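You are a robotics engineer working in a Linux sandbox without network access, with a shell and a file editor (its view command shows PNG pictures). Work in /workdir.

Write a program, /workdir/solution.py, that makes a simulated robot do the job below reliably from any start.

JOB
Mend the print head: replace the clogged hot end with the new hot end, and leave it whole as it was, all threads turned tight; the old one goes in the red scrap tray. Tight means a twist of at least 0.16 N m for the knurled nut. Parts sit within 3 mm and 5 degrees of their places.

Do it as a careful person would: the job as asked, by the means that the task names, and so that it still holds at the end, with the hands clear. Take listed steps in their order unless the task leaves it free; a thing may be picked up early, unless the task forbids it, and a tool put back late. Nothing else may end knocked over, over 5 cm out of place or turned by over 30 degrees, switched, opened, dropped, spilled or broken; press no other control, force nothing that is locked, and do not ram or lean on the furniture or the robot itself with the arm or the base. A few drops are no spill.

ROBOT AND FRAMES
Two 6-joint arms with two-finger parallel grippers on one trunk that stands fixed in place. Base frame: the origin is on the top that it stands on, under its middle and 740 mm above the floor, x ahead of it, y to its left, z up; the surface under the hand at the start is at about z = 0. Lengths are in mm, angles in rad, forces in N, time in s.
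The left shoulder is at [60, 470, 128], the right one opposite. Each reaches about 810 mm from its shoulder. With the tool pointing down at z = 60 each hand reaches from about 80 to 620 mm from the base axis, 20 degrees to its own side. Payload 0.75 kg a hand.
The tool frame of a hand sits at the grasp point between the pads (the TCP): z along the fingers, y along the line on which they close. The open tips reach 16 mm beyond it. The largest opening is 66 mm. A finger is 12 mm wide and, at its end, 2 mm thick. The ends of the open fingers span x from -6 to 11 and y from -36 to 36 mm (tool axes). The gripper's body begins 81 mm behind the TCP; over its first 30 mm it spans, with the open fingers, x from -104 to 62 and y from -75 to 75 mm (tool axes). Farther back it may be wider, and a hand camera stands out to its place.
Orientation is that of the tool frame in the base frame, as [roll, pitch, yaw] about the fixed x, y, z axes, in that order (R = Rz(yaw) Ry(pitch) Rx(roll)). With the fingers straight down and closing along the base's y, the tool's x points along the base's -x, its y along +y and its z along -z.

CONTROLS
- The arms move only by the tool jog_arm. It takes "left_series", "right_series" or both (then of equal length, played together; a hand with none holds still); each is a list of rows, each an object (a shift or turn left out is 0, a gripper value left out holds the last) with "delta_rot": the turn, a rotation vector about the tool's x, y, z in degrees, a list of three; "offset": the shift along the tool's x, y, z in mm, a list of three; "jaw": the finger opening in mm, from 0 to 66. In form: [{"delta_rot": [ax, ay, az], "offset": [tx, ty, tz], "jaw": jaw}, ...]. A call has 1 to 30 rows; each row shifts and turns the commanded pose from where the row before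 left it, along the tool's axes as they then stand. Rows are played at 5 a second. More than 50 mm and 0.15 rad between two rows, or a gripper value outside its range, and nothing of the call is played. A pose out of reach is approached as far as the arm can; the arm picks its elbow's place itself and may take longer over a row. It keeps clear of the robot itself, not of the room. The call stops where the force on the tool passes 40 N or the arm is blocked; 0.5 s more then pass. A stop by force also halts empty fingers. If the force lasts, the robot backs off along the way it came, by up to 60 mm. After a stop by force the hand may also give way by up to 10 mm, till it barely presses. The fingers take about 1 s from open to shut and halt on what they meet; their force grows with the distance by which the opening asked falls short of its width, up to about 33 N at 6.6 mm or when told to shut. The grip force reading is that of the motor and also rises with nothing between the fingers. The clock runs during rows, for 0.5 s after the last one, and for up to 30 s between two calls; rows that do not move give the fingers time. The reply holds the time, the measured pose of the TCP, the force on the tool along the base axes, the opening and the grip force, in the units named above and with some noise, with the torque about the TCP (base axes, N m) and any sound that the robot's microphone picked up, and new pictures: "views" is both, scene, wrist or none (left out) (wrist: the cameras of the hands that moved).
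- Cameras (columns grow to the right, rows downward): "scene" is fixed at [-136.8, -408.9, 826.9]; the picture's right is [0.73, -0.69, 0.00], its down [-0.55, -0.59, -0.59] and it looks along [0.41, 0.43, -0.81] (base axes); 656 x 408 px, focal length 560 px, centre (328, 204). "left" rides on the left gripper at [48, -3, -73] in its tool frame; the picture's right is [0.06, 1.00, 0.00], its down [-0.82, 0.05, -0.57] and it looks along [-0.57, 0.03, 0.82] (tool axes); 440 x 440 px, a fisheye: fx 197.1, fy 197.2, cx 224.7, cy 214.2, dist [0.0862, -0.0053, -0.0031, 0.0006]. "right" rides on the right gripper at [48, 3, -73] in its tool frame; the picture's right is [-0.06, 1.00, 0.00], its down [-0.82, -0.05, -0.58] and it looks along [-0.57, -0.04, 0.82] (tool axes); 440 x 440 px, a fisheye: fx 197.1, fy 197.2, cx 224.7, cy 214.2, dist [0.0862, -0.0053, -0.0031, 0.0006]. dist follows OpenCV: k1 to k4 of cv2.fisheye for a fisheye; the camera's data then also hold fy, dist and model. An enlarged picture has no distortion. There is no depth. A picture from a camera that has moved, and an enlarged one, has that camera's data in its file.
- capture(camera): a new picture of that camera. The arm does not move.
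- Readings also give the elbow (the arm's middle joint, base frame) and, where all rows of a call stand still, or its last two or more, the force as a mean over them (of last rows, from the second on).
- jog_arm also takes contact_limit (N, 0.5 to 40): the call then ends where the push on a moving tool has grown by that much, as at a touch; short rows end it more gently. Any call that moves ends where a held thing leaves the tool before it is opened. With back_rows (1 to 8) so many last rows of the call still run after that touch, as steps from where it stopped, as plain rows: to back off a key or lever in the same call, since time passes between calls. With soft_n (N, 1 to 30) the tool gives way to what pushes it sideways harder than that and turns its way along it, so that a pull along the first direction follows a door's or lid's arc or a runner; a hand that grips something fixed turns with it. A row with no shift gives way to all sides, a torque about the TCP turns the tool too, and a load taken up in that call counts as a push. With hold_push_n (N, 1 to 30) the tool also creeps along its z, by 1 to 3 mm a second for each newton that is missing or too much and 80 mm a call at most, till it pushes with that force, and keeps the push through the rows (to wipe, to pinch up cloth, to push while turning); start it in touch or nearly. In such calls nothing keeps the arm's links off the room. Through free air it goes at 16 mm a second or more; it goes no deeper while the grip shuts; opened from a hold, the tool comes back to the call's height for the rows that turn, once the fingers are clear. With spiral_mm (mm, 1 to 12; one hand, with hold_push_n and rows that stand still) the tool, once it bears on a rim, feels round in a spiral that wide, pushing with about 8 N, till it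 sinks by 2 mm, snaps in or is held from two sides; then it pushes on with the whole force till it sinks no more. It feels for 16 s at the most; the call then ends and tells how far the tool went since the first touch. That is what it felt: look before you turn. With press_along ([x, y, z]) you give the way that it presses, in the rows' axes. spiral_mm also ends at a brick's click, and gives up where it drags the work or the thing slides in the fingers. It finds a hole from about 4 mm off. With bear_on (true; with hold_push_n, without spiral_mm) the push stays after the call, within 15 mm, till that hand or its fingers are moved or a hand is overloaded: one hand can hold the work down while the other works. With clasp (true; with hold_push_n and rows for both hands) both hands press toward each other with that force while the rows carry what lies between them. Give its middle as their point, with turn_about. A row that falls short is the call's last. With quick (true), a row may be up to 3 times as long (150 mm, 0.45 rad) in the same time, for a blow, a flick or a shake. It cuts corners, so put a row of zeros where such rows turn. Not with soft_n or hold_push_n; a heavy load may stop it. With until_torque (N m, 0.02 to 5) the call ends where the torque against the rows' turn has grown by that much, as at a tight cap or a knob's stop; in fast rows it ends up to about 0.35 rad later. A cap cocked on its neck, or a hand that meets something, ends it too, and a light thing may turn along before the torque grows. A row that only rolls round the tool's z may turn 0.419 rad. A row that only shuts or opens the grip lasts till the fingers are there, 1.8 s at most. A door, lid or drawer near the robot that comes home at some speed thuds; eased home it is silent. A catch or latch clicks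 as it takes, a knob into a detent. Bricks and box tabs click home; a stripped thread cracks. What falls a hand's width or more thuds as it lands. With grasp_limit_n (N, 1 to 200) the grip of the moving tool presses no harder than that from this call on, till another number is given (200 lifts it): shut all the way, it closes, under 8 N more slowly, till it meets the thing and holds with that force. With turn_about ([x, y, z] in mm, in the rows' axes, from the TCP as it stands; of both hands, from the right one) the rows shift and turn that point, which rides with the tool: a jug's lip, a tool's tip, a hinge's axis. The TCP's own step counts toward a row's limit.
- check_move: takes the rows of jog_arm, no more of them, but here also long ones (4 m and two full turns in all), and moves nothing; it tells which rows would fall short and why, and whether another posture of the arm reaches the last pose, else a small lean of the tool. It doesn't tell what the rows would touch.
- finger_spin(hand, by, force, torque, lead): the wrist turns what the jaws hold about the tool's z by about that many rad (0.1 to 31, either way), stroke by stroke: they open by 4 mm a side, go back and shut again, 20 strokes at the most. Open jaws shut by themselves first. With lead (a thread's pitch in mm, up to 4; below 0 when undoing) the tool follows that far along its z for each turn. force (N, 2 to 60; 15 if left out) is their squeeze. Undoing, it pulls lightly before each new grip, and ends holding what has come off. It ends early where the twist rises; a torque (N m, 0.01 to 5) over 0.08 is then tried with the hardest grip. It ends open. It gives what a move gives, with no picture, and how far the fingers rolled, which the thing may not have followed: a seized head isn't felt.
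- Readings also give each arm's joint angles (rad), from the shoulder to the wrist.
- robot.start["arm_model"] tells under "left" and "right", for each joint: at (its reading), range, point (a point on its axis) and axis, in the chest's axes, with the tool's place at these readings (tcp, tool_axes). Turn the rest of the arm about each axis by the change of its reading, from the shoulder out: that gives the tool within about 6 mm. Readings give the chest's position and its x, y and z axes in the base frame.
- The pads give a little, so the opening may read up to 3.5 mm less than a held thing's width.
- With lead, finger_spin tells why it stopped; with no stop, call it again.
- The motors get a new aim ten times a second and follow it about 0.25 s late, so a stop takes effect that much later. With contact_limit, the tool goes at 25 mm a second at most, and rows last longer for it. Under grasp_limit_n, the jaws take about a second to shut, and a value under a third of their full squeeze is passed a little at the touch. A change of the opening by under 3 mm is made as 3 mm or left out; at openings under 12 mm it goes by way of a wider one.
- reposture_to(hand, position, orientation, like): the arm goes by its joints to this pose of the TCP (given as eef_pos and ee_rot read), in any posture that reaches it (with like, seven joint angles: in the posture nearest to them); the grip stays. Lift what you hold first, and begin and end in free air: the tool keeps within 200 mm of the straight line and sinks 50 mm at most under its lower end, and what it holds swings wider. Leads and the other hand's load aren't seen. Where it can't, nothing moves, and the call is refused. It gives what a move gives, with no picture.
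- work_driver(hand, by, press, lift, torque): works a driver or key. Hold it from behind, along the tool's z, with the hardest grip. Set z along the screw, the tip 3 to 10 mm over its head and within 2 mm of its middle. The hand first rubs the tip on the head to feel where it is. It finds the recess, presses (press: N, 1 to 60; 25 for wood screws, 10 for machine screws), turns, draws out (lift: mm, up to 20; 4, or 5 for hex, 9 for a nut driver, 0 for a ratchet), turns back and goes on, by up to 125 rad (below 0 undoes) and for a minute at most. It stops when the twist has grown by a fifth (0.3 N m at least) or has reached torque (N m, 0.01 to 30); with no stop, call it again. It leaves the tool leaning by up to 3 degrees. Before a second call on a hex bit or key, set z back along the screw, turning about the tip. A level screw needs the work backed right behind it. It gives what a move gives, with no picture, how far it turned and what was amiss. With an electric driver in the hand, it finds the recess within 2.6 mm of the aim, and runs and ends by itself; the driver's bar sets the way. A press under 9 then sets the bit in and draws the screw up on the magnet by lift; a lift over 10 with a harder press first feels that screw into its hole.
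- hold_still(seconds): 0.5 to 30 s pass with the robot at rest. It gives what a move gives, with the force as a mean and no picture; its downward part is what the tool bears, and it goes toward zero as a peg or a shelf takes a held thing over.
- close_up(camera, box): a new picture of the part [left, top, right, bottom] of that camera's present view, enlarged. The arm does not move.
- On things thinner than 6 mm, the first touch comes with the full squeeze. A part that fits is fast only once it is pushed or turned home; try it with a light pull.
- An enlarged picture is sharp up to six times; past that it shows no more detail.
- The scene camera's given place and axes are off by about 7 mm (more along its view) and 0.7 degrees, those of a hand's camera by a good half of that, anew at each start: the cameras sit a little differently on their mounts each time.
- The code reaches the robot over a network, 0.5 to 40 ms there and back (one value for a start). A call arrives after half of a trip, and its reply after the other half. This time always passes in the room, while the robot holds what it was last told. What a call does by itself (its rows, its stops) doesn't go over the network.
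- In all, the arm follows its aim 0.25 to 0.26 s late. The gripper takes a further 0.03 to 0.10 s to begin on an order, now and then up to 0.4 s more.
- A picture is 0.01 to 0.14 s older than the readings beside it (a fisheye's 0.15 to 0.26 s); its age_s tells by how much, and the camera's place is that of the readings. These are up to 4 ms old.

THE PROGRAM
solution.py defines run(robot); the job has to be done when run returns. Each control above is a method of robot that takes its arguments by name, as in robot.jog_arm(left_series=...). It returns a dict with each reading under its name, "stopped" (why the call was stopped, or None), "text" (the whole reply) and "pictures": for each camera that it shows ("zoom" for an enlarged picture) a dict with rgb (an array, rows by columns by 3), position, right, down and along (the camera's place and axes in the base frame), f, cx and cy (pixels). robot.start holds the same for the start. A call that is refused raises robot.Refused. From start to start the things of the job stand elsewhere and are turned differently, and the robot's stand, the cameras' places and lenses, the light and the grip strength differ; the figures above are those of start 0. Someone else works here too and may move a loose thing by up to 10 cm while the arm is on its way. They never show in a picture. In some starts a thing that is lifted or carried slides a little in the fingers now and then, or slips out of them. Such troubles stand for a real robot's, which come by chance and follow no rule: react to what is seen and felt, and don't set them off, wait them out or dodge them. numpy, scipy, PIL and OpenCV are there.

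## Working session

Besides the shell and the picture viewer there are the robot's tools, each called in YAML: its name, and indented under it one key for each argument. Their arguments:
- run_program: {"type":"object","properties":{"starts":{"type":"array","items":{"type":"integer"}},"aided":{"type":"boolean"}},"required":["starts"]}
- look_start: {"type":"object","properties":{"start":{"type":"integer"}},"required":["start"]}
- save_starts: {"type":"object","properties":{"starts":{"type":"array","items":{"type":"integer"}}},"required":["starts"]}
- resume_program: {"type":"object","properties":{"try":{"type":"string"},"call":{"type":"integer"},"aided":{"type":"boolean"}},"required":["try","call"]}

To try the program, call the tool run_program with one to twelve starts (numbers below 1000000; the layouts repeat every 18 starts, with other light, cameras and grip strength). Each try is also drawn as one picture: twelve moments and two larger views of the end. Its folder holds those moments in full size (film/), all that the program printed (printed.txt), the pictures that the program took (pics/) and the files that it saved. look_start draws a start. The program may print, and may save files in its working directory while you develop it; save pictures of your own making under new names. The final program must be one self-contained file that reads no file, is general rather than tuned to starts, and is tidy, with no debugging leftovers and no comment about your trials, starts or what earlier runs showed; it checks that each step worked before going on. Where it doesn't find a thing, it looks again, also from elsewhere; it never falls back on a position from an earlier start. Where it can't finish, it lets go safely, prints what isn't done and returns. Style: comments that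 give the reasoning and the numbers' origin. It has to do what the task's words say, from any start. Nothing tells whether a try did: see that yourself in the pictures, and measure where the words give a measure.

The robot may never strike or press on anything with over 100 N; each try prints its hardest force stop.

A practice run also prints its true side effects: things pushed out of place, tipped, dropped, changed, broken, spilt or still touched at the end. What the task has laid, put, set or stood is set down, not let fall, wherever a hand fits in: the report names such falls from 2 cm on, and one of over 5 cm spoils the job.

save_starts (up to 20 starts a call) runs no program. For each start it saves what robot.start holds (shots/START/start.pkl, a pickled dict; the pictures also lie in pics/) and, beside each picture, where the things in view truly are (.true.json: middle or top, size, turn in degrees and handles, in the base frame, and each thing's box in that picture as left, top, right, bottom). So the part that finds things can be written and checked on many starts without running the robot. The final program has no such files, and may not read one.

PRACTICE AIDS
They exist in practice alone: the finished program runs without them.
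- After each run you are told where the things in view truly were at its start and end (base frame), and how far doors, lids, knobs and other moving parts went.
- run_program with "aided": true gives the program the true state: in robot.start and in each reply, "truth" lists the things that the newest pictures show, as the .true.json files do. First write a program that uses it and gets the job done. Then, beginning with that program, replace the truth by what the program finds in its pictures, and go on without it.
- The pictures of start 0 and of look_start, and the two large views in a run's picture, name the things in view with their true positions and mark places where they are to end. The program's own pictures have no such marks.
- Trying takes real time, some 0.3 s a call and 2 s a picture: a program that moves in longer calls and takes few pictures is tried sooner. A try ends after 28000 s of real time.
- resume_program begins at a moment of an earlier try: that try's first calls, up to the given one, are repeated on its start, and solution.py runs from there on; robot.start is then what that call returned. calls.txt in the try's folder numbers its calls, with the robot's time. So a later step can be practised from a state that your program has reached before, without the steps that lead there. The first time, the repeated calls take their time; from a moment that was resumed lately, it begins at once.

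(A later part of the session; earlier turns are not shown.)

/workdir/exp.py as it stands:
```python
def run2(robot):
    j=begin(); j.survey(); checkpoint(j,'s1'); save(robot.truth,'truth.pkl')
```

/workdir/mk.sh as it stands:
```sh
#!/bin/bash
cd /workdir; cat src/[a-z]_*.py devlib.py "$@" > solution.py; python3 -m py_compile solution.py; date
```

```bash
cd /workdir && cat src/h_job.py
```

```text
# ---------------------------------------------------------------------------
# The job, in the order of the leaflet.
# ---------------------------------------------------------------------------

# A nut is held on the roll axis, with the finger tips 1 mm over the lower edge of
# its knurl: they then pass over the tube coupler on the extruder.
NUT_GRASPS = [Grasp(shift(z=21.5) @ turn("z", way) @ DOWN, 24, 38) for way in range(0, 360, 30)]
# The extruder is too long for the jaws; across motor and wheel it is balanced.
EXTRUDER_GRASPS = [Grasp(shift(7, 0, 34) @ turn("z", way) @ DOWN @ shift(-3.5), 55.5, 66) for way in (90, -90)]


def neck_grasp(way, opening, cost=0.0):
    """From the side, 16 degrees toward the nozzle and with the camera on that
    side: the hand is then nearly upright over a lying hot end, and its camera
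    clears the table when the hot end stands in the carriage."""
    return Grasp(shift(z=12.3) @ turn("z", way) @ turn("y", 106) @ shift(*-PAD), 15.5, opening, cost)


NECK_GRASPS = [neck_grasp(way, opening, abs(way) / 10 + (34 - opening) / 4)
               for way in (0, 15, -15) for opening in (34, 25)]
# Round the middle of the fins, their lower end or the sock; tilted across and
# along the hot end as far as it takes to keep the hand off its neighbours.
FIN_GRASPS = [Grasp(shift(z=along) @ turn("z", way) @ turn("y", 90 + lean) @ turn("z", flip) @ shift(*-PAD) @ shift(z=-back),
                    width, width + play, cost + (abs(way) + abs(lean)) / 10 + (16 - play) / 4)
              for along, width, back, cost in ((-14, 21.5, 0, 0), (-23, 21.5, 0, 1), (-43, 14.5, 1.5, 4))
              for way in (0, 12, -12, 24, -24) for lean in (0, 8, -8, 16, -16, 24, -24, 32, -32)
              for flip in (0, 180) for play in (16, 9)]


def laid(spot, azimuth):
    """A hot end lying with its middle over a spot, on the rim of its flange."""
    return spot @ turn("z", azimuth) @ shift(21, 0, 13.9) @ turn("y", 84)


class Job(Hands):
    # Strokes run between these angles of the last joint, whose range is 175.
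    SWING = 150
    LEAD = PITCH * 2 * SWING / 360
    # Where to try a part that didn't go in: as measured anew, then to all sides.
    TRIES = [shift(x, y) for x, y in ((0, 0), (0, 0), (1.2, 0), (-1.2, 0), (0, 1.2), (0, -1.2))]
    TIGHT = 0.16

    def holder(self, thing):
        return next((arm for arm in self.arms.values() if arm.held is thing), None)

    def locate(self, thing):
        if thing.place is None and not self.holder(thing):
            self.find(thing)

    def inspect(self, thing):
        """Measures a part that should be in its seat, from above."""
        bench, arm = self.bench, self.right
        for way in (0, 40, -40):
            self.travel(arm, self.roll_pose(bench.head @ shift(z=190), way), jaw=66)
            if bench.sight_head(arm):
                found = bench.measure(arm, thing, thing.place, spread((0.7, 0.7, 3), 1))
                if found.share > 0.6:
                    thing.place = thing.last_place = found.place
                    if bench.seated(thing):
                        return
        raise Trouble("the %s doesn't sit in its place" % thing.name)

    # -- turning a nut

    def roll_pose(self, place, degrees):
        """The tool pointing down at a place, with its last joint at an angle."""
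        return shift(*place[:3, 3]) @ turn("z", heading(place[:2, 3] - self.right.chain.shoulder[:2]) - degrees) @ DOWN

    def grip_nut(self, nut, degrees, ahead=0.5):
        """Lets go of a nut on its stud, rolls the hand to an angle and grips anew,
        with the nut some way ahead of the roll axis, toward the pads' middle."""
        arm = self.right
        grasp = Grasp(inv(nut.place) @ self.roll_pose(nut.place @ shift(z=22), degrees) @ shift(-ahead), 24, 36)
        if np.linalg.norm(gap(arm.tool, nut.place @ grasp.tool)[:3]) < 10:
            arm.jaws(grasp.opening)
            arm.roll(degrees)
            log('   drift', (arm.tool @ inv(grasp.tool))[:3, 3] - nut.place[:3, 3])
            arm.settle(nut.place @ grasp.tool, (0, 0, 10), 1.2, 1.5, tries=4)
        elif not self.approach(arm, nut, grasp):
            raise Trouble("the fingers don't get round a nut")
        arm.relax()
        if abs(arm.jaws(0) - grasp.width) > 2.5:
            raise Trouble("a nut is not between the fingers")
        return grasp

    def stuck(self, arm):
        """Whether what the fingers hold stays down under a light pull: 9 mm of
        aim is some 10 N, half of what makes them slip."""
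        aim, height = arm.aim, arm.tool[2, 3]
        arm.play([shift(z=9) @ aim], rest=3)
        log('   rise %.1f' % (arm.tool[2, 3] - height))
        if arm.tool[2, 3] - height > 2.5:
            return False
        arm.play([aim])
        return True

    def twist_now(self):
        """The reading of the right hand's twist, in the sense of tightening."""
        return -self.right.torque @ self.right.tool[:3, 2]

    def unscrew(self, nut):
        """Strokes until the nut comes up; twice as many as its thread should take at most."""
        arm, top = self.right, self.bench.seat(nut)[2, 3] + THREAD
        for _ in range(16):
            grasp = self.grip_nut(nut, self.SWING)
            arm.roll(-self.SWING)
            if not self.stuck(arm):
                nut.place = arm.tool @ inv(grasp.tool)
                self.take(arm, nut, grasp)
                arm.go(shift(z=15) @ arm.tool, speed=40)
                return
            nut.place = shift(z=min(self.LEAD, top - nut.place[2, 3])) @ nut.place
        raise Trouble("a nut doesn't come off")

    def start_nut(self, nut):
        """Presses a nut on its stud, gives it a stroke and tries it with a pull."""
        arm = self.holder(nut) or self.pick(nut, NUT_GRASPS, [self.right])
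        for miss in self.TRIES:
            seat = self.bench.seat(nut)
            seat = levelled(self.roll_pose(seat, -self.SWING) @ nut.grip) @ shift(z=seat[2, 3])
            seat[:2, 3] = (self.bench.seat(nut) @ miss)[:2, 3]
            self.line_up(arm, seat, 24, THREAD + 4, (0, 0, 0))
            arm.go(self.hold_over(arm, seat, THREAD - 3.5), speed=25)
            cocked = arm.roll(self.SWING, until_torque=0.12)
            if cocked:
                arm.roll(-self.SWING - 15)
            elif self.stuck(arm):
                nut.place, arm.held = self.bench.seat(nut) @ shift(z=THREAD - self.LEAD), None
                return
        raise Trouble("a nut doesn't take its thread")

    def run_down(self, nut):
        """Strokes until the nut bears. Returns the twist that is read while it
        runs free, which is the friction of the wrist."""
        arm, bottom, free = self.right, self.bench.seat(nut)[2, 3], []
        for _ in range(16):
            self.grip_nut(nut, -self.SWING)
            arm.roll(-self.SWING + 2, rest=0)
            bears = arm.roll(self.SWING, until_torque=0.12)
            done = (np.degrees(arm.q[5]) + self.SWING) / 360 * PITCH
            nut.place = shift(z=-min(done, nut.place[2, 3] - bottom)) @ nut.place
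            log('   stroke', bears, 'left %.2f twist %.3f' % (nut.place[2, 3] - bottom, self.twist_now()))
            if bears and nut.place[2, 3] < bottom + 1.5:
                return
        raise Trouble("a nut doesn't come down on the extruder")

    def tighten(self, nut):
        """Pulls of 30 degrees with the hardest grip. The fingers slip at about
        0.25 N m, like a clutch, and a longer slip would walk them off the nut.
        The twist is what the wrist reads beyond its own friction."""
        arm, twists = self.right, []

        def pull():
            readings = []
            for angle in range(-10, 16, 5):
                arm.roll(angle, rest=2)
                readings.append(self.twist_now())
            log('   pull', np.array(readings), arm.opening)
            return np.array(readings)

        arm.jaws(35)
        arm.roll(-15)
        friction = np.median(pull())
        for _ in range(5):
            self.grip_nut(nut, -15, ahead=2)
            twists.append(np.median(pull()[-3:]) - friction)
            if len(twists) > 1 and min(twists[-2:]) > 1.2 * self.TIGHT:
                break
        arm.jaws(35)
        arm.go(shift(z=30) @ arm.tool)
        if max(twists) < self.TIGHT:
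            raise Trouble("a nut took only %.2f N m" % max(twists))
        print("nut tightened to %.2f N m" % max(twists))

    # -- putting a part into its seat

    def hold_over(self, arm, place, height):
        """The tool pose that holds the part at a height over a place."""
        return place @ shift(z=height) @ inv(arm.held.grip)

    def line_up(self, arm, seat, high, low, point):
        """Measures head and grip with the part well over its seat, then brings
        it down and sets the point of it that enters first over its hole."""
        self.travel(arm, self.hold_over(arm, seat, high), speed=120)
        if not (self.bench.sight_head(arm) and self.check_grip(arm)):
            raise Trouble("the %s is not to be made out over its seat" % arm.held.name)
        point = apply(arm.held.grip, point)
        arm.settle(self.hold_over(arm, seat, high), point, 1.2, 2.5, tries=3)
        arm.go(self.hold_over(arm, seat, low + 1), rest=3, contact_limit=18)
        self.bench.sight_head(arm)
        arm.settle(self.hold_over(arm, seat, low), point)

    def sink(self, arm, seat, heights):
        """Lets the part down by stages. One that stays behind is moved round in
        a small circle under the arm's light push; false if that doesn't help."""
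        for height in heights:
            def behind():
                return (arm.tool @ arm.held.grip)[2, 3] - seat[2, 3] > max(height + 3.5, 2)

            arm.go(self.hold_over(arm, seat, height), speed=30, rest=2)
            if behind():
                circle = [shift(3 * np.cos(a), 3 * np.sin(a)) @ arm.aim for a in np.linspace(0, 2 * np.pi, 13)]
                arm.play(circle + [arm.aim], rest=3)
                if behind():
                    return False
        return True

    def insert(self, arm, seat, high, low, point, heights):
        for miss in self.TRIES:
            self.line_up(arm, seat @ miss, high, low, point)
            if self.sink(arm, seat @ miss, heights):
                thing = arm.held
                self.release(arm, self.HOVER)
                thing.place = self.bench.seat(thing)
                return
        raise Trouble("the %s doesn't go into its seat" % arm.held.name)

    # -- the steps; each can be taken up again from wherever it broke off

    def park(self, arm):
        """Sets the held part down on a free spot, turned as it is or by quarter turns."""
        thing = arm.held
        if thing in (self.bench.old, self.bench.new):
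            now = heading((arm.tool @ thing.grip)[:3, 2])
            self.lay(arm, lambda: (laid(spot, now + way) for spot in self.bench.free_spots(38) for way in (0, 90, -90, 180)))
        else:
            now, radius = heading((arm.tool @ thing.grip)[:3, 0]), np.hypot(*thing.points[:, :2].T).max()
            self.lay(arm, lambda: (spot @ turn("z", now + way) for spot in self.bench.free_spots(radius)
                                   for way in (0, 90, -90, 180)))

    def take_off_nut(self, nut):
        self.locate(nut)
        if self.bench.seated(nut):
            self.unscrew(nut)
        if self.holder(nut):
            self.park(self.right)

    def take_off_extruder(self):
        extruder = self.bench.extruder
        self.locate(extruder)
        if self.bench.seated(extruder):
            self.pick(extruder, EXTRUDER_GRASPS, [self.right], lift=STUD_TOP - DECK + 12)
        if self.holder(extruder):
            self.park(self.right)

    def in_tray(self):
        bench = self.bench
        if bench.old.place is None:
            return False
        inside = apply(inv(bench.tray.place) @ bench.old.place, bench.old.points)
        return bool(np.all(np.abs(inside[:, :2]) < (66, 51)) and inside[:, 2].min() < 12)

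    def scrap_old(self):
        bench, old = self.bench, self.bench.old
        self.locate(bench.tray)
        self.locate(old)
        if bench.seated(old):
            self.pick(old, [neck_grasp(90, 30)], [self.right], lift=70)
            old.grip = old.grip @ turn("z", 90)
        elif not self.holder(old) and not self.in_tray():
            self.pick(old, FIN_GRASPS, self.arms.values())
        if self.holder(old):
            self.lay(self.holder(old), lambda: (laid(bench.tray.place @ shift(z=4), way) for way in (0, 180, 30, -30, 150, -150)))
        if not self.in_tray():
            raise Trouble("the clogged hot end is not in the tray")

    def fetch(self):
        """Takes the new hot end by its fins, which needs less room, and lays it
        down again where a hand gets at its neck."""
        new, arms = self.bench.new, self.arms.values()
        arm = self.holder(new) or self.pick(new, FIN_GRASPS, arms)
        now = heading((arm.tool @ new.grip)[:3, 2])

        def places():
            ways = (laid(spot, now + way) for spot in self.bench.free_spots(38)[::3]
                    for way in (0, 45, -45, 90, -90, 135, -135, 180))
            return (place for place in ways if self.choose(new, place, NECK_GRASPS[:1], arms, 12))

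        self.lay(arm, places)

    def fit_hot_end(self):
        bench, new = self.bench, self.bench.new
        self.locate(new)
        if not bench.seated(new):
            if self.holder(new) or not self.choose(new, new.place, NECK_GRASPS, self.arms.values()):
                self.fetch()
            arm = self.pick(new, NECK_GRASPS, self.arms.values())
            new.grip = new.grip @ turn("z", heading(inv(new.grip)[:3, 2]))
            # The hand comes from its own side, with that stud between its fingers.
            seat = bench.seat(new) @ turn("z", 90 if arm is self.right else -90)
            self.travel(arm, self.hold_over(arm, seat @ shift(-80), 42), speed=120)
            bench.sight_head(arm)
            self.check_grip(arm)
            # The nozzle meets the deck at a height of 59, the fins at 30.
            self.insert(arm, seat, 75, 33, (0, 0, -30), (24, 12, -3))
        self.inspect(new)

    def fit_extruder(self):
        extruder = self.bench.extruder
        self.locate(extruder)
        if not self.bench.seated(extruder):
            arm = self.holder(extruder) or self.pick(extruder, EXTRUDER_GRASPS, [self.right])
            # It meets the studs at a height of 40, the hot end's neck at 17.
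            self.insert(arm, self.bench.seat(extruder), 56, 43, (0, 0, 0), (33, 21, 10, -3))
        self.inspect(extruder)

    def fit_nut(self, nut):
        self.locate(nut)
        if not self.bench.seated(nut):
            self.start_nut(nut)
        self.run_down(nut)
        self.tighten(nut)

    def check_all(self):
        bench = self.bench
        for thing in [bench.extruder] + bench.nuts:
            self.inspect(thing)

    def steps(self):
        first, second = self.bench.nuts
        return [("find the parts", self.survey),
                ("take off the first nut", lambda: self.take_off_nut(first)),
                ("take off the second nut", lambda: self.take_off_nut(second)),
                ("take off the extruder", self.take_off_extruder),
                ("put the clogged hot end in the tray", self.scrap_old),
                ("fit the new hot end", self.fit_hot_end),
                ("put the extruder back", self.fit_extruder),
                ("screw on the first nut", lambda: self.fit_nut(first)),
                ("screw on the second nut", lambda: self.fit_nut(second)),
                ("check the print head", self.check_all)]

    def back_off(self):
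        """Frees the working hand after trouble: a load is lifted, empty fingers
        open and draw back the way they came."""
        arm = self.working
        try:
            if arm and arm.held:
                arm.go(shift(z=25) @ arm.tool, speed=40, contact_limit=18)
            elif arm:
                arm.jaws(max(arm.opening, min(arm.opening + 12, 66)))
                arm.go(arm.tool @ shift(z=-40), contact_limit=18)
        except Trouble as trouble:
            print("while backing off:", trouble)

    def attempt(self, step):
        for _ in range(4):
            try:
                step()
                return True
            except Trouble as trouble:
                print("trying again:", trouble)
                self.back_off()
        return False

    def leave(self):
        """Sets down what a hand still holds and takes both off the work."""
        for arm in self.arms.values():
            self.attempt(lambda: arm.held and self.park(arm))
        self.attempt(lambda: self.working and self.rest(self.working))

    def work(self, first=0):
        steps = self.steps()
        for number, (_, step) in list(enumerate(steps))[first:]:
            if not self.attempt(step):
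                print("not done: " + "; ".join(name for name, _ in steps[number:]))
                break
            checkpoint(self, 's%d' % (number + 1))
        else:
            print("the print head is mended")
        self.leave()
```

```bash
cd /workdir && ./mk.sh exp.py && cat dev2.py && cat t11.py && cat ed.py
```

```text
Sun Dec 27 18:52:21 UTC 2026
exec(open('/workdir/dev.py').read())
class _U(pickle.Unpickler):
    def persistent_load(s,n): return None if n=='robot' else globals()[n]
def restore(path): return _U(open(path,'rb')).load()
def mkview(d):
    v=View.__new__(View); v.__dict__.update(d); v.smooth=cv2.GaussianBlur(v.rgb.astype(np.float32),(0,0),0.8); v.tones=tone(v.smooth); return v
def fits(run): return [(e[0],mkview(e[1]))+tuple(e[2:]) for e in restore('/workdir/runs/%s/fits.pkl'%run)]
def mapimg(b,sc=3):
    im=np.array([[128]*3,[255]*3,[0,0,255]],np.uint8)[b.map][::-1,::-1].copy()
    im=cv2.resize(im,None,fx=sc,fy=sc,interpolation=cv2.INTER_NEAREST)
    for s,p in b.bodies():
        for so in s:
            c=apply(p,so.corners)[:,:2]; ij=(c-b.CORNER)/b.CELL
            px=np.c_[(b.map.shape[1]-0.5-ij[:,1])*sc,(b.map.shape[0]-.5-ij[:,0])*sc]
            cv2.polylines(im,[cv2.convexHull(px.astype(np.int32))],True,(255,0,0),1)
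    return im
exec(open('dev.py').read())
import itertools
def tru(st):
    T={}
    for f in glob.glob('shots/%d/**/*.true.json'%st,recursive=True):
        j=json.load(open(f)); j=j if isinstance(j,list) else j.get('things',j)
        for t in j: T[t['name']]=t
    return T
if __name__=='__main__':
  for st in range(18):
    s=pickle.load(open('shots/%d/start.pkl'%st,'rb')); T=tru(st)
    print(st,'head',T['extruder']['centre'][:2],'hot',T['new hot end']['centre'][:2],'tray',T['red scrap tray']['centre'][:2],T['red scrap tray']['yaw'],'leaf',T['print head leaflet']['centre'][:2],T['print head leaflet']['yaw'],'L',np.round(s['left_eef_pos']),'R',np.round(s['right_eef_pos']))
def sub(f,a,b,c=1):
    s=open(f).read(); assert a in s,(f,a); open(f,'w').write(s.replace(a,b,c))
def cut(f,a,b,new):
    """replace from marker a up to (not including) marker b (None = end)"""
    s=open(f).read(); i=s.index(a); k=len(s) if b is None else s.index(b,i+1); open(f,'w').write(s[:i]+new+s[k:])
```

run_program:
  starts: [0]
  aided: true

```text
start 0: the program ran to its end; ended at 16 s after 14 calls; force stops 0; side effects: none; picture: runs/028_start0/film.png
truly, at the start (base frame, mm): new hot end middle [278.0, 55.0, 12.0], turned 71.0 degrees; extruder middle [198.0, -40.0, 94.0], turned -90.0 degrees; knurled nut middle [191.0, -12.0, 116.0], turned -90.0 degrees; knurled nut middle [191.0, -68.0, 116.0], turned -90.0 degrees; scrap top [206.0, -215.0, 4.0], turned -87.0 degrees; print head leaflet middle [499.0, -132.0, 133.0], turned -99.0 degrees; red scrap tray middle [206.0, -215.0, 16.0], turned -87.0 degrees; spacer middle [322.0, 217.0, 6.0], turned -101.0 degrees; spacer middle [253.0, 218.0, 6.0], turned -99.0 degrees; crank middle [388.0,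 209.0, 16.0], turned -82.0 degrees; planet gear middle [184.0, 221.0, 11.0], turned -72.0 degrees; planet gear middle [252.0, 286.0, 11.0], turned -77.0 degrees; spacer middle [321.0, 284.0, 6.0], turned -92.0 degrees; thumb nut middle [387.0, 280.0, 8.0], turned -90.0 degrees; planet gear middle [189.0, 287.0, 11.0], turned -115.0 degrees; brass bush middle [253.0, 350.0, 11.0], turned -109.0 degrees
truly, at the end (base frame, mm): new hot end middle [278.0, 55.0, 12.0], turned 71.0 degrees; extruder middle [198.0, -40.0, 94.0], turned -90.0 degrees; knurled nut middle [191.0, -12.0, 116.0], turned -90.0 degrees; knurled nut middle [191.0, -68.0, 116.0], turned -90.0 degrees; scrap top [206.0, -215.0, 4.0], turned -87.0 degrees; planet gear middle [184.0, 221.0, 11.0], turned -72.0 degrees; spacer middle [253.0, 218.0, 6.0], turned -99.0 degrees; spacer middle [322.0, 217.0, 6.0], turned -101.0 degrees; planet gear middle [189.0, 287.0, 11.0], turned -115.0 degrees; planet gear middle [252.0, 286.0, 11.0], turned -77.0 degrees; spacer middle [321.0, 284.0, 6.0], turned -92.0 degrees; crank middle [388.0, 209.0, 16.0], turned -82.0 degrees; brass bush middle [187.0, 350.0, 11.0], turned -109.0 degrees; brass bush middle [253.0, 350.0, 11.0], turned -109.0 degrees; thumb nut middle [387.0, 280.0, 8.0], turned -90.0 degrees; thumb nut middle [316.0, 350.0, 8.0], turned -90.0 degrees
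```

run_program:
  starts: [1,2,3,4,5,6,7,8,9]
  aided: true

```text
start 1: the program ran to its end; ended at 15 s after 13 calls; force stops 0; side effects: none; picture: runs/029_start1/film.png
truly, at the start (base frame, mm): new hot end middle [260.0, 49.0, 12.0], turned 128.0 degrees; extruder middle [248.0, -40.0, 94.0], turned -90.0 degrees; knurled nut middle [241.0, -12.0, 116.0], turned -90.0 degrees; knurled nut middle [241.0, -68.0, 116.0], turned -90.0 degrees; scrap top [256.0, -215.0, 4.0], turned -87.0 degrees; red scrap tray middle [256.0, -215.0, 16.0], turned -87.0 degrees; spacer middle [303.0, 218.0, 6.0], turned -99.0 degrees; planet gear middle [234.0, 221.0, 11.0], turned -72.0 degrees; spacer middle [372.0, 217.0, 6.0], turned -101.0 degrees; print head leaflet middle [566.0, -91.0, 133.0], turned -103.0 degrees; crank middle [438.0, 209.0, 16.0], turned -82.0 degrees; planet gear middle [302.0, 286.0, 11.0], turned -77.0 degrees; planet gear middle [239.0, 287.0, 11.0], turned -115.0 degrees; spacer middle [371.0, 284.0, 6.0], turned -92.0 degrees; thumb nut middle [437.0, 280.0, 8.0], turned -90.0 degrees; brass bush middle [303.0, 350.0, 11.0], turned -109.0 degrees
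truly, at the end (base frame, mm): new hot end middle [260.0, 49.0, 12.0], turned 128.0 degrees; extruder middle [248.0, -40.0, 94.0], turned -90.0 degrees; knurled nut middle [241.0, -12.0, 116.0], turned -90.0 degrees; knurled nut middle [241.0, -68.0, 116.0], turned -90.0 degrees; scrap top [256.0, -215.0, 4.0], turned -87.0 degrees; planet gear middle [234.0, 221.0, 11.0], turned -72.0 degrees; spacer middle [303.0, 218.0, 6.0], turned -99.0 degrees; planet gear middle [239.0, 287.0, 11.0], turned -115.0 degrees; planet gear middle [302.0, 286.0, 11.0], turned -77.0 degrees; spacer middle [372.0, 217.0, 6.0], turned -101.0 degrees; brass bush middle [237.0, 350.0, 11.0], turned -109.0 degrees; spacer middle [371.0, 284.0, 6.0], turned -92.0 degrees; brass bush middle [303.0, 350.0, 11.0], turned -109.0 degrees; crank middle [438.0, 209.0, 16.0], turned -82.0 degrees; thumb nut middle [437.0, 280.0, 8.0], turned -90.0 degrees; large bearing middle [235.0, 415.0, 4.0], turned -97.0 degrees

start 2: the program ran to its end; ended at 23 s after 18 calls; force stops 0; side effects: none; picture: runs/029_start2/film.png
truly, at the start (base frame, mm): new hot end middle [117.0, 96.0, 12.0], turned -8.0 degrees; extruder middle [248.0, -40.0, 94.0], turned -90.0 degrees; knurled nut middle [241.0, -12.0, 116.0], turned -90.0 degrees; knurled nut middle [241.0, -68.0, 116.0], turned -90.0 degrees; scrap top [256.0, -215.0, 4.0], turned -87.0 degrees; red scrap tray middle [256.0, -215.0, 16.0], turned -87.0 degrees; spacer middle [303.0, 218.0, 6.0], turned -99.0 degrees; planet gear middle [234.0, 221.0, 11.0], turned -72.0 degrees; spacer middle [372.0, 217.0, 6.0], turned -101.0 degrees; print head leaflet middle [501.0, -161.0, 133.0], turned -102.0 degrees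; crank middle [438.0, 209.0, 16.0], turned -82.0 degrees; planet gear middle [302.0, 286.0, 11.0], turned -77.0 degrees; planet gear middle [239.0, 287.0, 11.0], turned -115.0 degrees; spacer middle [371.0, 284.0, 6.0], turned -92.0 degrees; thumb nut middle [437.0, 280.0, 8.0], turned -90.0 degrees; brass bush middle [303.0, 350.0, 11.0], turned -109.0 degrees
truly, at the end (base frame, mm): new hot end middle [117.0, 96.0, 12.0], turned -8.0 degrees; extruder middle [248.0, -40.0, 94.0], turned -90.0 degrees; knurled nut middle [241.0, -12.0, 116.0], turned -90.0 degrees; knurled nut middle [241.0, -68.0, 116.0], turned -90.0 degrees; scrap top [256.0, -215.0, 4.0], turned -87.0 degrees; red scrap tray middle [256.0, -215.0, 16.0], turned -87.0 degrees; print head leaflet middle [501.0, -161.0, 133.0], turned -102.0 degrees; sun gear middle [365.0, 415.0, 24.0], turned -72.0 degrees; thumb nut middle [430.0, 412.0, 8.0], turned -90.0 degrees; brass bush middle [304.0, 411.0, 11.0], turned -76.0 degrees; thumb nut middle [366.0, 350.0, 8.0], turned -90.0 degrees; brass bush middle [303.0, 350.0, 11.0], turned -109.0 degrees; large bearing middle [438.0, 350.0, 4.0], turned -83.0 degrees; spacer middle [303.0, 218.0, 6.0], turned -99.0 degrees; planet gear middle [234.0, 221.0, 11.0], turned -72.0 degrees; spacer middle [371.0, 284.0, 6.0], turned -92.0 degrees

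start 3: the program ran to its end; ended at 25 s after 20 calls; force stops 0; side effects: none; picture: runs/029_start3/film.png
truly, at the start (base frame, mm): new hot end middle [286.0, 130.0, 12.0], turned 145.0 degrees; extruder middle [248.0, -40.0, 94.0], turned -90.0 degrees; knurled nut middle [241.0, -12.0, 116.0], turned -90.0 degrees; knurled nut middle [241.0, -68.0, 116.0], turned -90.0 degrees; scrap top [256.0, -215.0, 4.0], turned -87.0 degrees; print head leaflet middle [460.0, -51.0, 133.0], turned -92.0 degrees; red scrap tray middle [256.0, -215.0, 16.0], turned -87.0 degrees; spacer middle [303.0, 218.0, 6.0], turned -99.0 degrees; planet gear middle [234.0, 221.0, 11.0], turned -72.0 degrees; spacer middle [372.0, 217.0, 6.0], turned -101.0 degrees; crank middle [438.0, 209.0, 16.0], turned -82.0 degrees; planet gear middle [302.0, 286.0, 11.0], turned -77.0 degrees; planet gear middle [239.0, 287.0, 11.0], turned -115.0 degrees; spacer middle [371.0, 284.0, 6.0], turned -92.0 degrees; thumb nut middle [437.0, 280.0, 8.0], turned -90.0 degrees; brass bush middle [303.0, 350.0, 11.0], turned -109.0 degrees
truly, at the end (base frame, mm): new hot end middle [286.0, 130.0, 12.0], turned 145.0 degrees; extruder middle [248.0, -40.0, 94.0], turned -90.0 degrees; knurled nut middle [241.0, -12.0, 116.0], turned -90.0 degrees; knurled nut middle [241.0, -68.0, 116.0], turned -90.0 degrees; scrap top [256.0, -215.0, 4.0], turned -87.0 degrees; print head leaflet middle [460.0, -51.0, 133.0], turned -92.0 degrees; red scrap tray middle [256.0, -215.0, 16.0], turned -87.0 degrees; sun gear middle [365.0, 415.0, 24.0], turned -72.0 degrees; brass bush middle [304.0, 411.0, 11.0], turned -76.0 degrees; thumb nut middle [430.0, 412.0, 8.0], turned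 -90.0 degrees; thumb nut middle [366.0, 350.0, 8.0], turned -90.0 degrees; brass bush middle [303.0, 350.0, 11.0], turned -109.0 degrees; large bearing middle [438.0, 350.0, 4.0], turned -83.0 degrees; spacer middle [303.0, 218.0, 6.0], turned -99.0 degrees; planet gear middle [234.0, 221.0, 11.0], turned -72.0 degrees; large bearing middle [235.0, 415.0, 4.0], turned -97.0 degrees

start 4: the program ran to its end; ended at 14 s after 13 calls; force stops 0; side effects: none; picture: runs/029_start4/film.png
truly, at the start (base frame, mm): new hot end middle [128.0, -142.0, 12.0], turned -143.0 degrees; extruder middle [248.0, -90.0, 94.0], turned -90.0 degrees; knurled nut middle [241.0, -62.0, 116.0], turned -90.0 degrees; knurled nut middle [241.0, -118.0, 116.0], turned -90.0 degrees; scrap top [269.0, -208.0, 4.0], turned -176.0 degrees; gearbox base middle [299.0, 490.0, 32.0], turned -90.0 degrees; sun gear middle [365.0, 365.0, 24.0], turned -72.0 degrees; brass bush middle [305.0, 361.0, 11.0], turned -76.0 degrees; red scrap tray middle [269.0, -208.0, 16.0], turned -176.0 degrees; large bearing middle [235.0, 365.0, 4.0], turned -97.0 degrees; brass bush middle [303.0, 300.0, 11.0], turned -109.0 degrees; thumb nut middle [431.0, 362.0, 8.0], turned -90.0 degrees; brass bush middle [237.0, 300.0, 11.0], turned -109.0 degrees; thumb nut middle [366.0, 300.0, 8.0], turned -90.0 degrees; ring gear middle [279.0, 678.0, 14.0], turned -108.0 degrees; print head leaflet middle [501.0, -111.0, 133.0], turned -76.0 degrees
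truly, at the end (base frame, mm): new hot end middle [128.0, -142.0, 12.0], turned -143.0 degrees; extruder middle [248.0, -90.0, 94.0], turned -90.0 degrees; knurled nut middle [241.0, -62.0, 116.0], turned -90.0 degrees; knurled nut middle [241.0, -118.0, 116.0], turned -90.0 degrees; scrap top [269.0, -208.0, 4.0], turned -176.0 degrees; planet gear middle [234.0, 171.0, 11.0], turned -73.0 degrees; planet gear middle [239.0, 237.0, 11.0], turned -115.0 degrees; spacer middle [303.0, 167.0, 6.0], turned -99.0 degrees; planet gear middle [302.0, 236.0, 11.0], turned -77.0 degrees; brass bush middle [237.0, 300.0, 11.0], turned -109.0 degrees; spacer middle [372.0, 167.0, 6.0], turned -101.0 degrees; spacer middle [371.0, 234.0, 6.0], turned -92.0 degrees; thumb nut middle [366.0, 300.0, 8.0], turned -90.0 degrees; large bearing middle [235.0, 365.0, 4.0], turned -97.0 degrees; brass bush middle [305.0, 361.0, 11.0], turned -76.0 degrees; crank middle [438.0, 159.0, 16.0], turned -82.0 degrees

start 5: the program ran to its end; ended at 13 s after 12 calls; force stops 0; side effects: none; picture: runs/029_start5/film.png
truly, at the start (base frame, mm): new hot end middle [299.0, 89.0, 12.0], turned -92.0 degrees; extruder middle [198.0, -90.0, 94.0], turned -90.0 degrees; knurled nut middle [191.0, -62.0, 116.0], turned -90.0 degrees; knurled nut middle [191.0, -118.0, 116.0], turned -90.0 degrees; scrap top [206.0, -265.0, 4.0], turned -87.0 degrees; gearbox base middle [249.0, 490.0, 32.0], turned -90.0 degrees; sun gear middle [315.0, 365.0, 24.0], turned -72.0 degrees; brass bush middle [254.0, 361.0, 11.0], turned -76.0 degrees; red scrap tray middle [206.0, -265.0, 16.0], turned -87.0 degrees; thumb nut middle [380.0, 362.0, 8.0], turned -90.0 degrees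; print head leaflet middle [487.0, -152.0, 133.0], turned -92.0 degrees; large bearing middle [185.0, 365.0, 4.0], turned -97.0 degrees; thumb nut middle [316.0, 300.0, 8.0], turned -90.0 degrees; brass bush middle [253.0, 300.0, 11.0], turned -109.0 degrees; gearbox leaflet middle [575.0, 490.0, 133.0], turned -90.0 degrees; large bearing middle [388.0, 300.0, 4.0], turned -83.0 degrees
truly, at the end (base frame, mm): new hot end middle [299.0, 89.0, 12.0], turned -92.0 degrees; extruder middle [198.0, -90.0, 94.0], turned -90.0 degrees; knurled nut middle [191.0, -62.0, 116.0], turned -90.0 degrees; knurled nut middle [191.0, -118.0, 116.0], turned -90.0 degrees; scrap top [206.0, -265.0, 4.0], turned -87.0 degrees; planet gear middle [184.0, 171.0, 11.0], turned -72.0 degrees; spacer middle [253.0, 168.0, 6.0], turned -99.0 degrees; planet gear middle [189.0, 237.0, 11.0], turned -115.0 degrees; planet gear middle [252.0, 236.0, 11.0], turned -77.0 degrees; spacer middle [322.0, 167.0, 6.0], turned -101.0 degrees; spacer middle [321.0, 234.0, 6.0], turned -92.0 degrees; brass bush middle [187.0, 300.0, 11.0], turned -109.0 degrees; brass bush middle [253.0, 300.0, 11.0], turned -109.0 degrees; crank middle [388.0, 159.0, 16.0], turned -82.0 degrees; thumb nut middle [387.0, 230.0, 8.0], turned -90.0 degrees; brass bush middle [254.0, 361.0, 11.0], turned -76.0 degrees

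start 6: the program ran to its end; ended at 15 s after 13 calls; force stops 0; side effects: none; picture: runs/029_start6/film.png
truly, at the start (base frame, mm): new hot end middle [142.0, -53.0, 12.0], turned -134.0 degrees; extruder middle [248.0, -90.0, 94.0], turned -90.0 degrees; knurled nut middle [241.0, -62.0, 116.0], turned -90.0 degrees; knurled nut middle [241.0, -118.0, 116.0], turned -90.0 degrees; scrap top [256.0, -265.0, 4.0], turned -87.0 degrees; sun gear middle [365.0, 365.0, 24.0], turned -72.0 degrees; gearbox base middle [299.0, 490.0, 32.0], turned -90.0 degrees; thumb nut middle [430.0, 362.0, 8.0], turned -90.0 degrees; gearbox leaflet middle [625.0, 490.0, 133.0], turned -90.0 degrees; brass bush middle [304.0, 361.0, 11.0], turned -76.0 degrees; thumb nut middle [366.0, 300.0, 8.0], turned -90.0 degrees; large bearing middle [438.0, 300.0, 4.0], turned -83.0 degrees; red scrap tray middle [256.0, -265.0, 16.0], turned -87.0 degrees; brass bush middle [303.0, 300.0, 11.0], turned -109.0 degrees; large bearing middle [235.0, 365.0, 4.0], turned -97.0 degrees; top bridge middle [435.0, 680.0, 4.0], turned -70.0 degrees
truly, at the end (base frame, mm): new hot end middle [142.0, -53.0, 12.0], turned -134.0 degrees; extruder middle [248.0, -90.0, 94.0], turned -90.0 degrees; knurled nut middle [241.0, -62.0, 116.0], turned -90.0 degrees; knurled nut middle [241.0, -118.0, 116.0], turned -90.0 degrees; scrap top [256.0, -265.0, 4.0], turned -87.0 degrees; planet gear middle [234.0, 171.0, 11.0], turned -72.0 degrees; planet gear middle [239.0, 237.0, 11.0], turned -115.0 degrees; spacer middle [303.0, 168.0, 6.0], turned -99.0 degrees; planet gear middle [302.0, 236.0, 11.0], turned -77.0 degrees; brass bush middle [237.0, 300.0, 11.0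], turned -109.0 degrees; spacer middle [372.0, 167.0, 6.0], turned -101.0 degrees; brass bush middle [303.0, 300.0, 11.0], turned -109.0 degrees; spacer middle [371.0, 234.0, 6.0], turned -92.0 degrees; thumb nut middle [366.0, 300.0, 8.0], turned -90.0 degrees; large bearing middle [235.0, 365.0, 4.0], turned -97.0 degrees; crank middle [438.0, 159.0, 16.0], turned -82.0 degrees

start 7: the program ran to its end; ended at 14 s after 13 calls; force stops 0; side effects: none; picture: runs/029_start7/film.png
truly, at the start (base frame, mm): new hot end middle [137.0, 69.0, 12.0], turned 72.0 degrees; extruder middle [248.0, -90.0, 94.0], turned -90.0 degrees; knurled nut middle [241.0, -62.0, 116.0], turned -90.0 degrees; knurled nut middle [241.0, -118.0, 116.0], turned -90.0 degrees; scrap top [256.0, -265.0, 4.0], turned -87.0 degrees; sun gear middle [365.0, 365.0, 24.0], turned -72.0 degrees; gearbox base middle [299.0, 490.0, 32.0], turned -90.0 degrees; thumb nut middle [431.0, 362.0, 8.0], turned -90.0 degrees; gearbox leaflet middle [625.0, 490.0, 133.0], turned -90.0 degrees; brass bush middle [305.0, 361.0, 11.0], turned -76.0 degrees; red scrap tray middle [256.0, -265.0, 16.0], turned -87.0 degrees; thumb nut middle [366.0, 300.0, 8.0], turned -90.0 degrees; large bearing middle [438.0, 300.0, 4.0], turned -83.0 degrees; brass bush middle [303.0, 300.0, 11.0], turned -109.0 degrees; large bearing middle [235.0, 365.0, 4.0], turned -97.0 degrees; top bridge middle [436.0, 680.0, 4.0], turned -70.0 degrees
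truly, at the end (base frame, mm): new hot end middle [137.0, 69.0, 12.0], turned 72.0 degrees; extruder middle [248.0, -90.0, 94.0], turned -90.0 degrees; knurled nut middle [241.0, -62.0, 116.0], turned -90.0 degrees; knurled nut middle [241.0, -118.0, 116.0], turned -90.0 degrees; scrap top [256.0, -265.0, 4.0], turned -87.0 degrees; planet gear middle [234.0, 171.0, 11.0], turned -73.0 degrees; planet gear middle [239.0, 237.0, 11.0], turned -115.0 degrees; spacer middle [303.0, 167.0, 6.0], turned -99.0 degrees; planet gear middle [302.0, 236.0, 11.0], turned -77.0 degrees; brass bush middle [237.0, 300.0, 11.0], turned -109.0 degrees; spacer middle [372.0, 167.0, 6.0], turned -101.0 degrees; brass bush middle [303.0, 300.0, 11.0], turned -109.0 degrees; spacer middle [371.0, 234.0, 6.0], turned -92.0 degrees; large bearing middle [235.0, 365.0, 4.0], turned -97.0 degrees; crank middle [438.0, 159.0, 16.0], turned -82.0 degrees; brass bush middle [305.0, 361.0, 11.0], turned -76.0 degrees

start 8: the program ran to its end; ended at 14 s after 13 calls; force stops 0; side effects: none; picture: runs/029_start8/film.png
truly, at the start (base frame, mm): new hot end middle [95.0, 92.0, 12.0], turned -8.0 degrees; extruder middle [198.0, -40.0, 94.0], turned -90.0 degrees; knurled nut middle [191.0, -12.0, 116.0], turned -90.0 degrees; knurled nut middle [191.0, -68.0, 116.0], turned -90.0 degrees; scrap top [206.0, -215.0, 4.0], turned -87.0 degrees; print head leaflet middle [399.0, -151.0, 133.0], turned -89.0 degrees; gearbox leaflet middle [575.0, 540.0, 133.0], turned -90.0 degrees; thumb nut middle [381.0, 412.0, 8.0], turned -90.0 degrees; sun gear middle [315.0, 415.0, 24.0], turned -72.0 degrees; large bearing middle [388.0, 350.0, 4.0], turned -83.0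 degrees; red scrap tray middle [206.0, -215.0, 16.0], turned -87.0 degrees; thumb nut middle [316.0, 350.0, 8.0], turned -90.0 degrees; brass bush middle [255.0, 411.0, 11.0], turned -76.0 degrees; gearbox base middle [249.0, 540.0, 32.0], turned -90.0 degrees; brass bush middle [253.0, 350.0, 11.0], turned -109.0 degrees; thumb nut middle [387.0, 280.0, 8.0], turned -90.0 degrees
truly, at the end (base frame, mm): new hot end middle [95.0, 92.0, 12.0], turned -8.0 degrees; extruder middle [198.0, -40.0, 94.0], turned -90.0 degrees; knurled nut middle [191.0, -12.0, 116.0], turned -90.0 degrees; knurled nut middle [191.0, -68.0, 116.0], turned -90.0 degrees; scrap top [206.0, -215.0, 4.0], turned -87.0 degrees; planet gear middle [184.0, 221.0, 11.0], turned -73.0 degrees; spacer middle [253.0, 217.0, 6.0], turned -99.0 degrees; spacer middle [322.0, 217.0, 6.0], turned -101.0 degrees; planet gear middle [189.0, 287.0, 11.0], turned -115.0 degrees; planet gear middle [252.0, 286.0, 11.0], turned -77.0 degrees; crank middle [388.0, 209.0, 16.0], turned -82.0 degrees; brass bush middle [187.0, 350.0, 11.0], turned -109.0 degrees; brass bush middle [253.0, 350.0, 11.0], turned -109.0 degrees; thumb nut middle [387.0, 280.0, 8.0], turned -90.0 degrees; thumb nut middle [316.0, 350.0, 8.0], turned -90.0 degrees; print head leaflet middle [399.0, -151.0, 133.0], turned -89.0 degrees

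start 9: the program ran to its end; ended at 45 s after 30 calls; force stops 0; side effects: none; picture: runs/029_start9/film.png
truly, at the start (base frame, mm): new hot end middle [258.0, 20.0, 12.0], turned 115.0 degrees; extruder middle [198.0, -140.0, 94.0], turned -90.0 degrees; knurled nut middle [191.0, -112.0, 116.0], turned -90.0 degrees; knurled nut middle [191.0, -168.0, 116.0], turned -90.0 degrees; scrap top [206.0, -315.0, 4.0], turned -87.0 degrees; gearbox leaflet middle [575.0, 440.0, 133.0], turned -90.0 degrees; print head leaflet middle [399.0, -216.0, 133.0], turned -90.0 degrees; red scrap tray middle [206.0, -315.0, 16.0], turned -87.0 degrees; gearbox base middle [249.0, 440.0, 32.0], turned -90.0 degrees; thumb nut middle [380.0, 312.0, 8.0], turned -90.0 degrees; sun gear middle [315.0, 315.0, 24.0], turned -72.0 degrees; top bridge middle [385.0, 630.0, 4.0], turned -70.0 degrees; brass bush middle [254.0, 311.0, 11.0], turned -76.0 degrees; large bearing middle [388.0, 250.0, 4.0], turned -83.0 degrees; ring gear middle [228.0, 628.0, 14.0], turned -108.0 degrees; thumb nut middle [316.0, 250.0, 8.0], turned -90.0 degrees
truly, at the end (base frame, mm): new hot end middle [258.0, 20.0, 12.0], turned 115.0 degrees; extruder middle [198.0, -140.0, 94.0], turned -90.0 degrees; knurled nut middle [191.0, -112.0, 116.0], turned -90.0 degrees; knurled nut middle [191.0, -168.0, 116.0], turned -90.0 degrees; scrap top [206.0, -315.0, 4.0], turned -87.0 degrees; print head leaflet middle [399.0, -216.0, 133.0], turned -90.0 degrees; red scrap tray middle [206.0, -315.0, 16.0], turned -87.0 degrees; gearbox leaflet middle [575.0, 440.0, 133.0], turned -90.0 degrees; sun gear middle [315.0, 315.0, 24.0], turned -72.0 degrees; gearbox base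 middle [249.0, 440.0, 32.0], turned -90.0 degrees; thumb nut middle [380.0, 312.0, 8.0], turned -90.0 degrees; brass bush middle [254.0, 311.0, 11.0], turned -76.0 degrees; thumb nut middle [316.0, 250.0, 8.0], turned -90.0 degrees; large bearing middle [388.0, 250.0, 4.0], turned -83.0 degrees; brass bush middle [253.0, 250.0, 11.0], turned -109.0 degrees; top bridge middle [385.0, 630.0, 4.0], turned -70.0 degrees
```

```bash
cd /workdir && ls -la --time-style=full-iso runs/029*/ck_s1.pkl | awk '{print $7,$9}'; cat runs/029*/log.txt | grep -v "sight True 0.[89]" | cut -c1-150
```

```text
18:55:23.486247704 runs/029_start1/ck_s1.pkl
18:54:45.030246298 runs/029_start2/ck_s1.pkl
18:54:51.582246538 runs/029_start3/ck_s1.pkl
18:54:29.138245718 runs/029_start4/ck_s1.pkl
18:54:58.662246797 runs/029_start5/ck_s1.pkl
18:54:59.754246837 runs/029_start6/ck_s1.pkl
18:55:06.322247077 runs/029_start7/ck_s1.pkl
18:55:03.650246979 runs/029_start8/ck_s1.pkl
18:55:20.094247580 runs/029_start9/ck_s1.pkl
  6 measure scrap tray 0.74 n96 [ 1.6 -0.6 -1.1 -0.1  0.2 -0.2]
  10 sight True 0.72 n43 [-12.1  -2.2   9.4  -1.9   0.3  -0.4]
  12 measure new hot end 0.28 n30 [-0.4 -1.1  0.8  1.9  1.6  1.6]
  13 measure new hot end 0.69 n108 [-0.7  0.8 -2.8  1.1 -2.3 -1.6]
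== s1 call 13 t 14
  4 sight False 0.87 n39 [0. 0. 0. 0. 0. 0.]
  6 measure scrap tray 0.78 n142 [ 1.1  0.1  0.1 -0.3  0.3 -0.2]
  7 measure new hot end 0.59 n58 [-3.2 -0.6  0.1  1.5 -0.7 -4.8]
  8 measure new hot end 0.95 n45 [ 2.1 -0.6 -0.3  1.5  0.2  3.3]
== s1 call 18 t 23
  6 measure scrap tray 0.76 n103 [ 1.5 -0.6 -0.9 -0.   0.1 -0.2]
  7 measure new hot end 0.37 n26 [ 2.8 -1.4  1.1  0.3  0.7  5.5]
  8 measure new hot end 0.36 n27 [-5.6 -2.6 -1.3  2.  -0.4 -4.4]
  14 measure new hot end 0.31 n38 [ 1.1 -0.3 -1.4  1.2  5.4 -1.2]
  15 measure new hot end 0.14 n21 [ 0.2 -1.8  0.2  2.6  3.8  3. ]
  20 measure new hot end 0.79 n111 [-2.3  0.  -0.5 -2.8  2.2  3.1]
== s1 call 20 t 24
  4 sight True 0.68 n50 [-0.2 -0.1  0.3  0.  -0.1  0. ]
  6 measure scrap tray 0.98 n131 [ 2.5 -1.1 -2.5  0.1 -0.  -0. ]
  7 measure new hot end 0.53 n79 [ 0.1  0.8 -4.1 -2.3 -1.9 -1.4]
  8 measure new hot end 0.78 n119 [-3.7 -1.9 -4.5 -2.7 -2.4  4.8]
== s1 call 13 t 14
  6 measure scrap tray 1.00 n142 [-0.5  1.   0.8  0.  -0.2  0.2]
  12 measure new hot end 0.78 n115 [ 0.8  1.7 -2.2 -0.3 -0.7 -2.6]
== s1 call 12 t 12
  6 measure scrap tray 0.93 n69 [ 0.6 -0.8 -0.2  0.1  0.2 -0.4]
  7 measure new hot end 0.25 n36 [ 0.4 -0.8 -2.1 -3.3 -5.5 -0.4]
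  8 measure new hot end 0.69 n101 [ 1.1  2.1 -3.3 -1.3 -0.9 -3. ]
  12 sight True 0.77 n53 [ 5.9  1.3  5.2 -0.5 -1.8 -4.4]
== s1 call 13 t 14
  6 measure scrap tray 0.98 n99 [ 1.8 -1.9 -1.8  0.8 -0.3  0. ]
  7 measure new hot end 0.60 n77 [1.6 0.8 0.5 0.2 1.3 3.5]
  11 sight True 0.79 n52 [ 4.6 -2.4  2.4  0.1 -2.1 -1.9]
  13 measure new hot end 0.76 n118 [-1.2 -4.5 -3.4  1.3  2.7 -5.5]
== s1 call 13 t 13
  6 measure scrap tray 1.00 n95 [ 0.5  0.4  0.5 -0.  -0.  -0.3]
  7 measure new hot end 0.59 n66 [-4.6  0.5 -0.6  1.1 -0.6 -4.7]
  8 measure new hot end 0.88 n43 [ 7.9 -1.2 -1.1  1.5  1.1 10.2]
== s1 call 13 t 13
  6 measure scrap tray 0.99 n112 [ 0.9 -2.8 -1.6  1.4 -0.3  0.2]
  7 measure new hot end 0.41 n46 [-1.1  1.5 -1.7  2.  -4.1 -3.8]
  8 measure new hot end 0.33 n32 [ 0.1 -3.4 -0.   0.8 -1.3  3.2]
  14 measure new hot end 0.83 n113 [ 2.2 -3.1  0.9  0.3  0.8 -5.9]
  22 sight False 0.72 n31 [-0.1  0.   0.2  0.  -0.   0. ]
== s1 call 30 t 45
```

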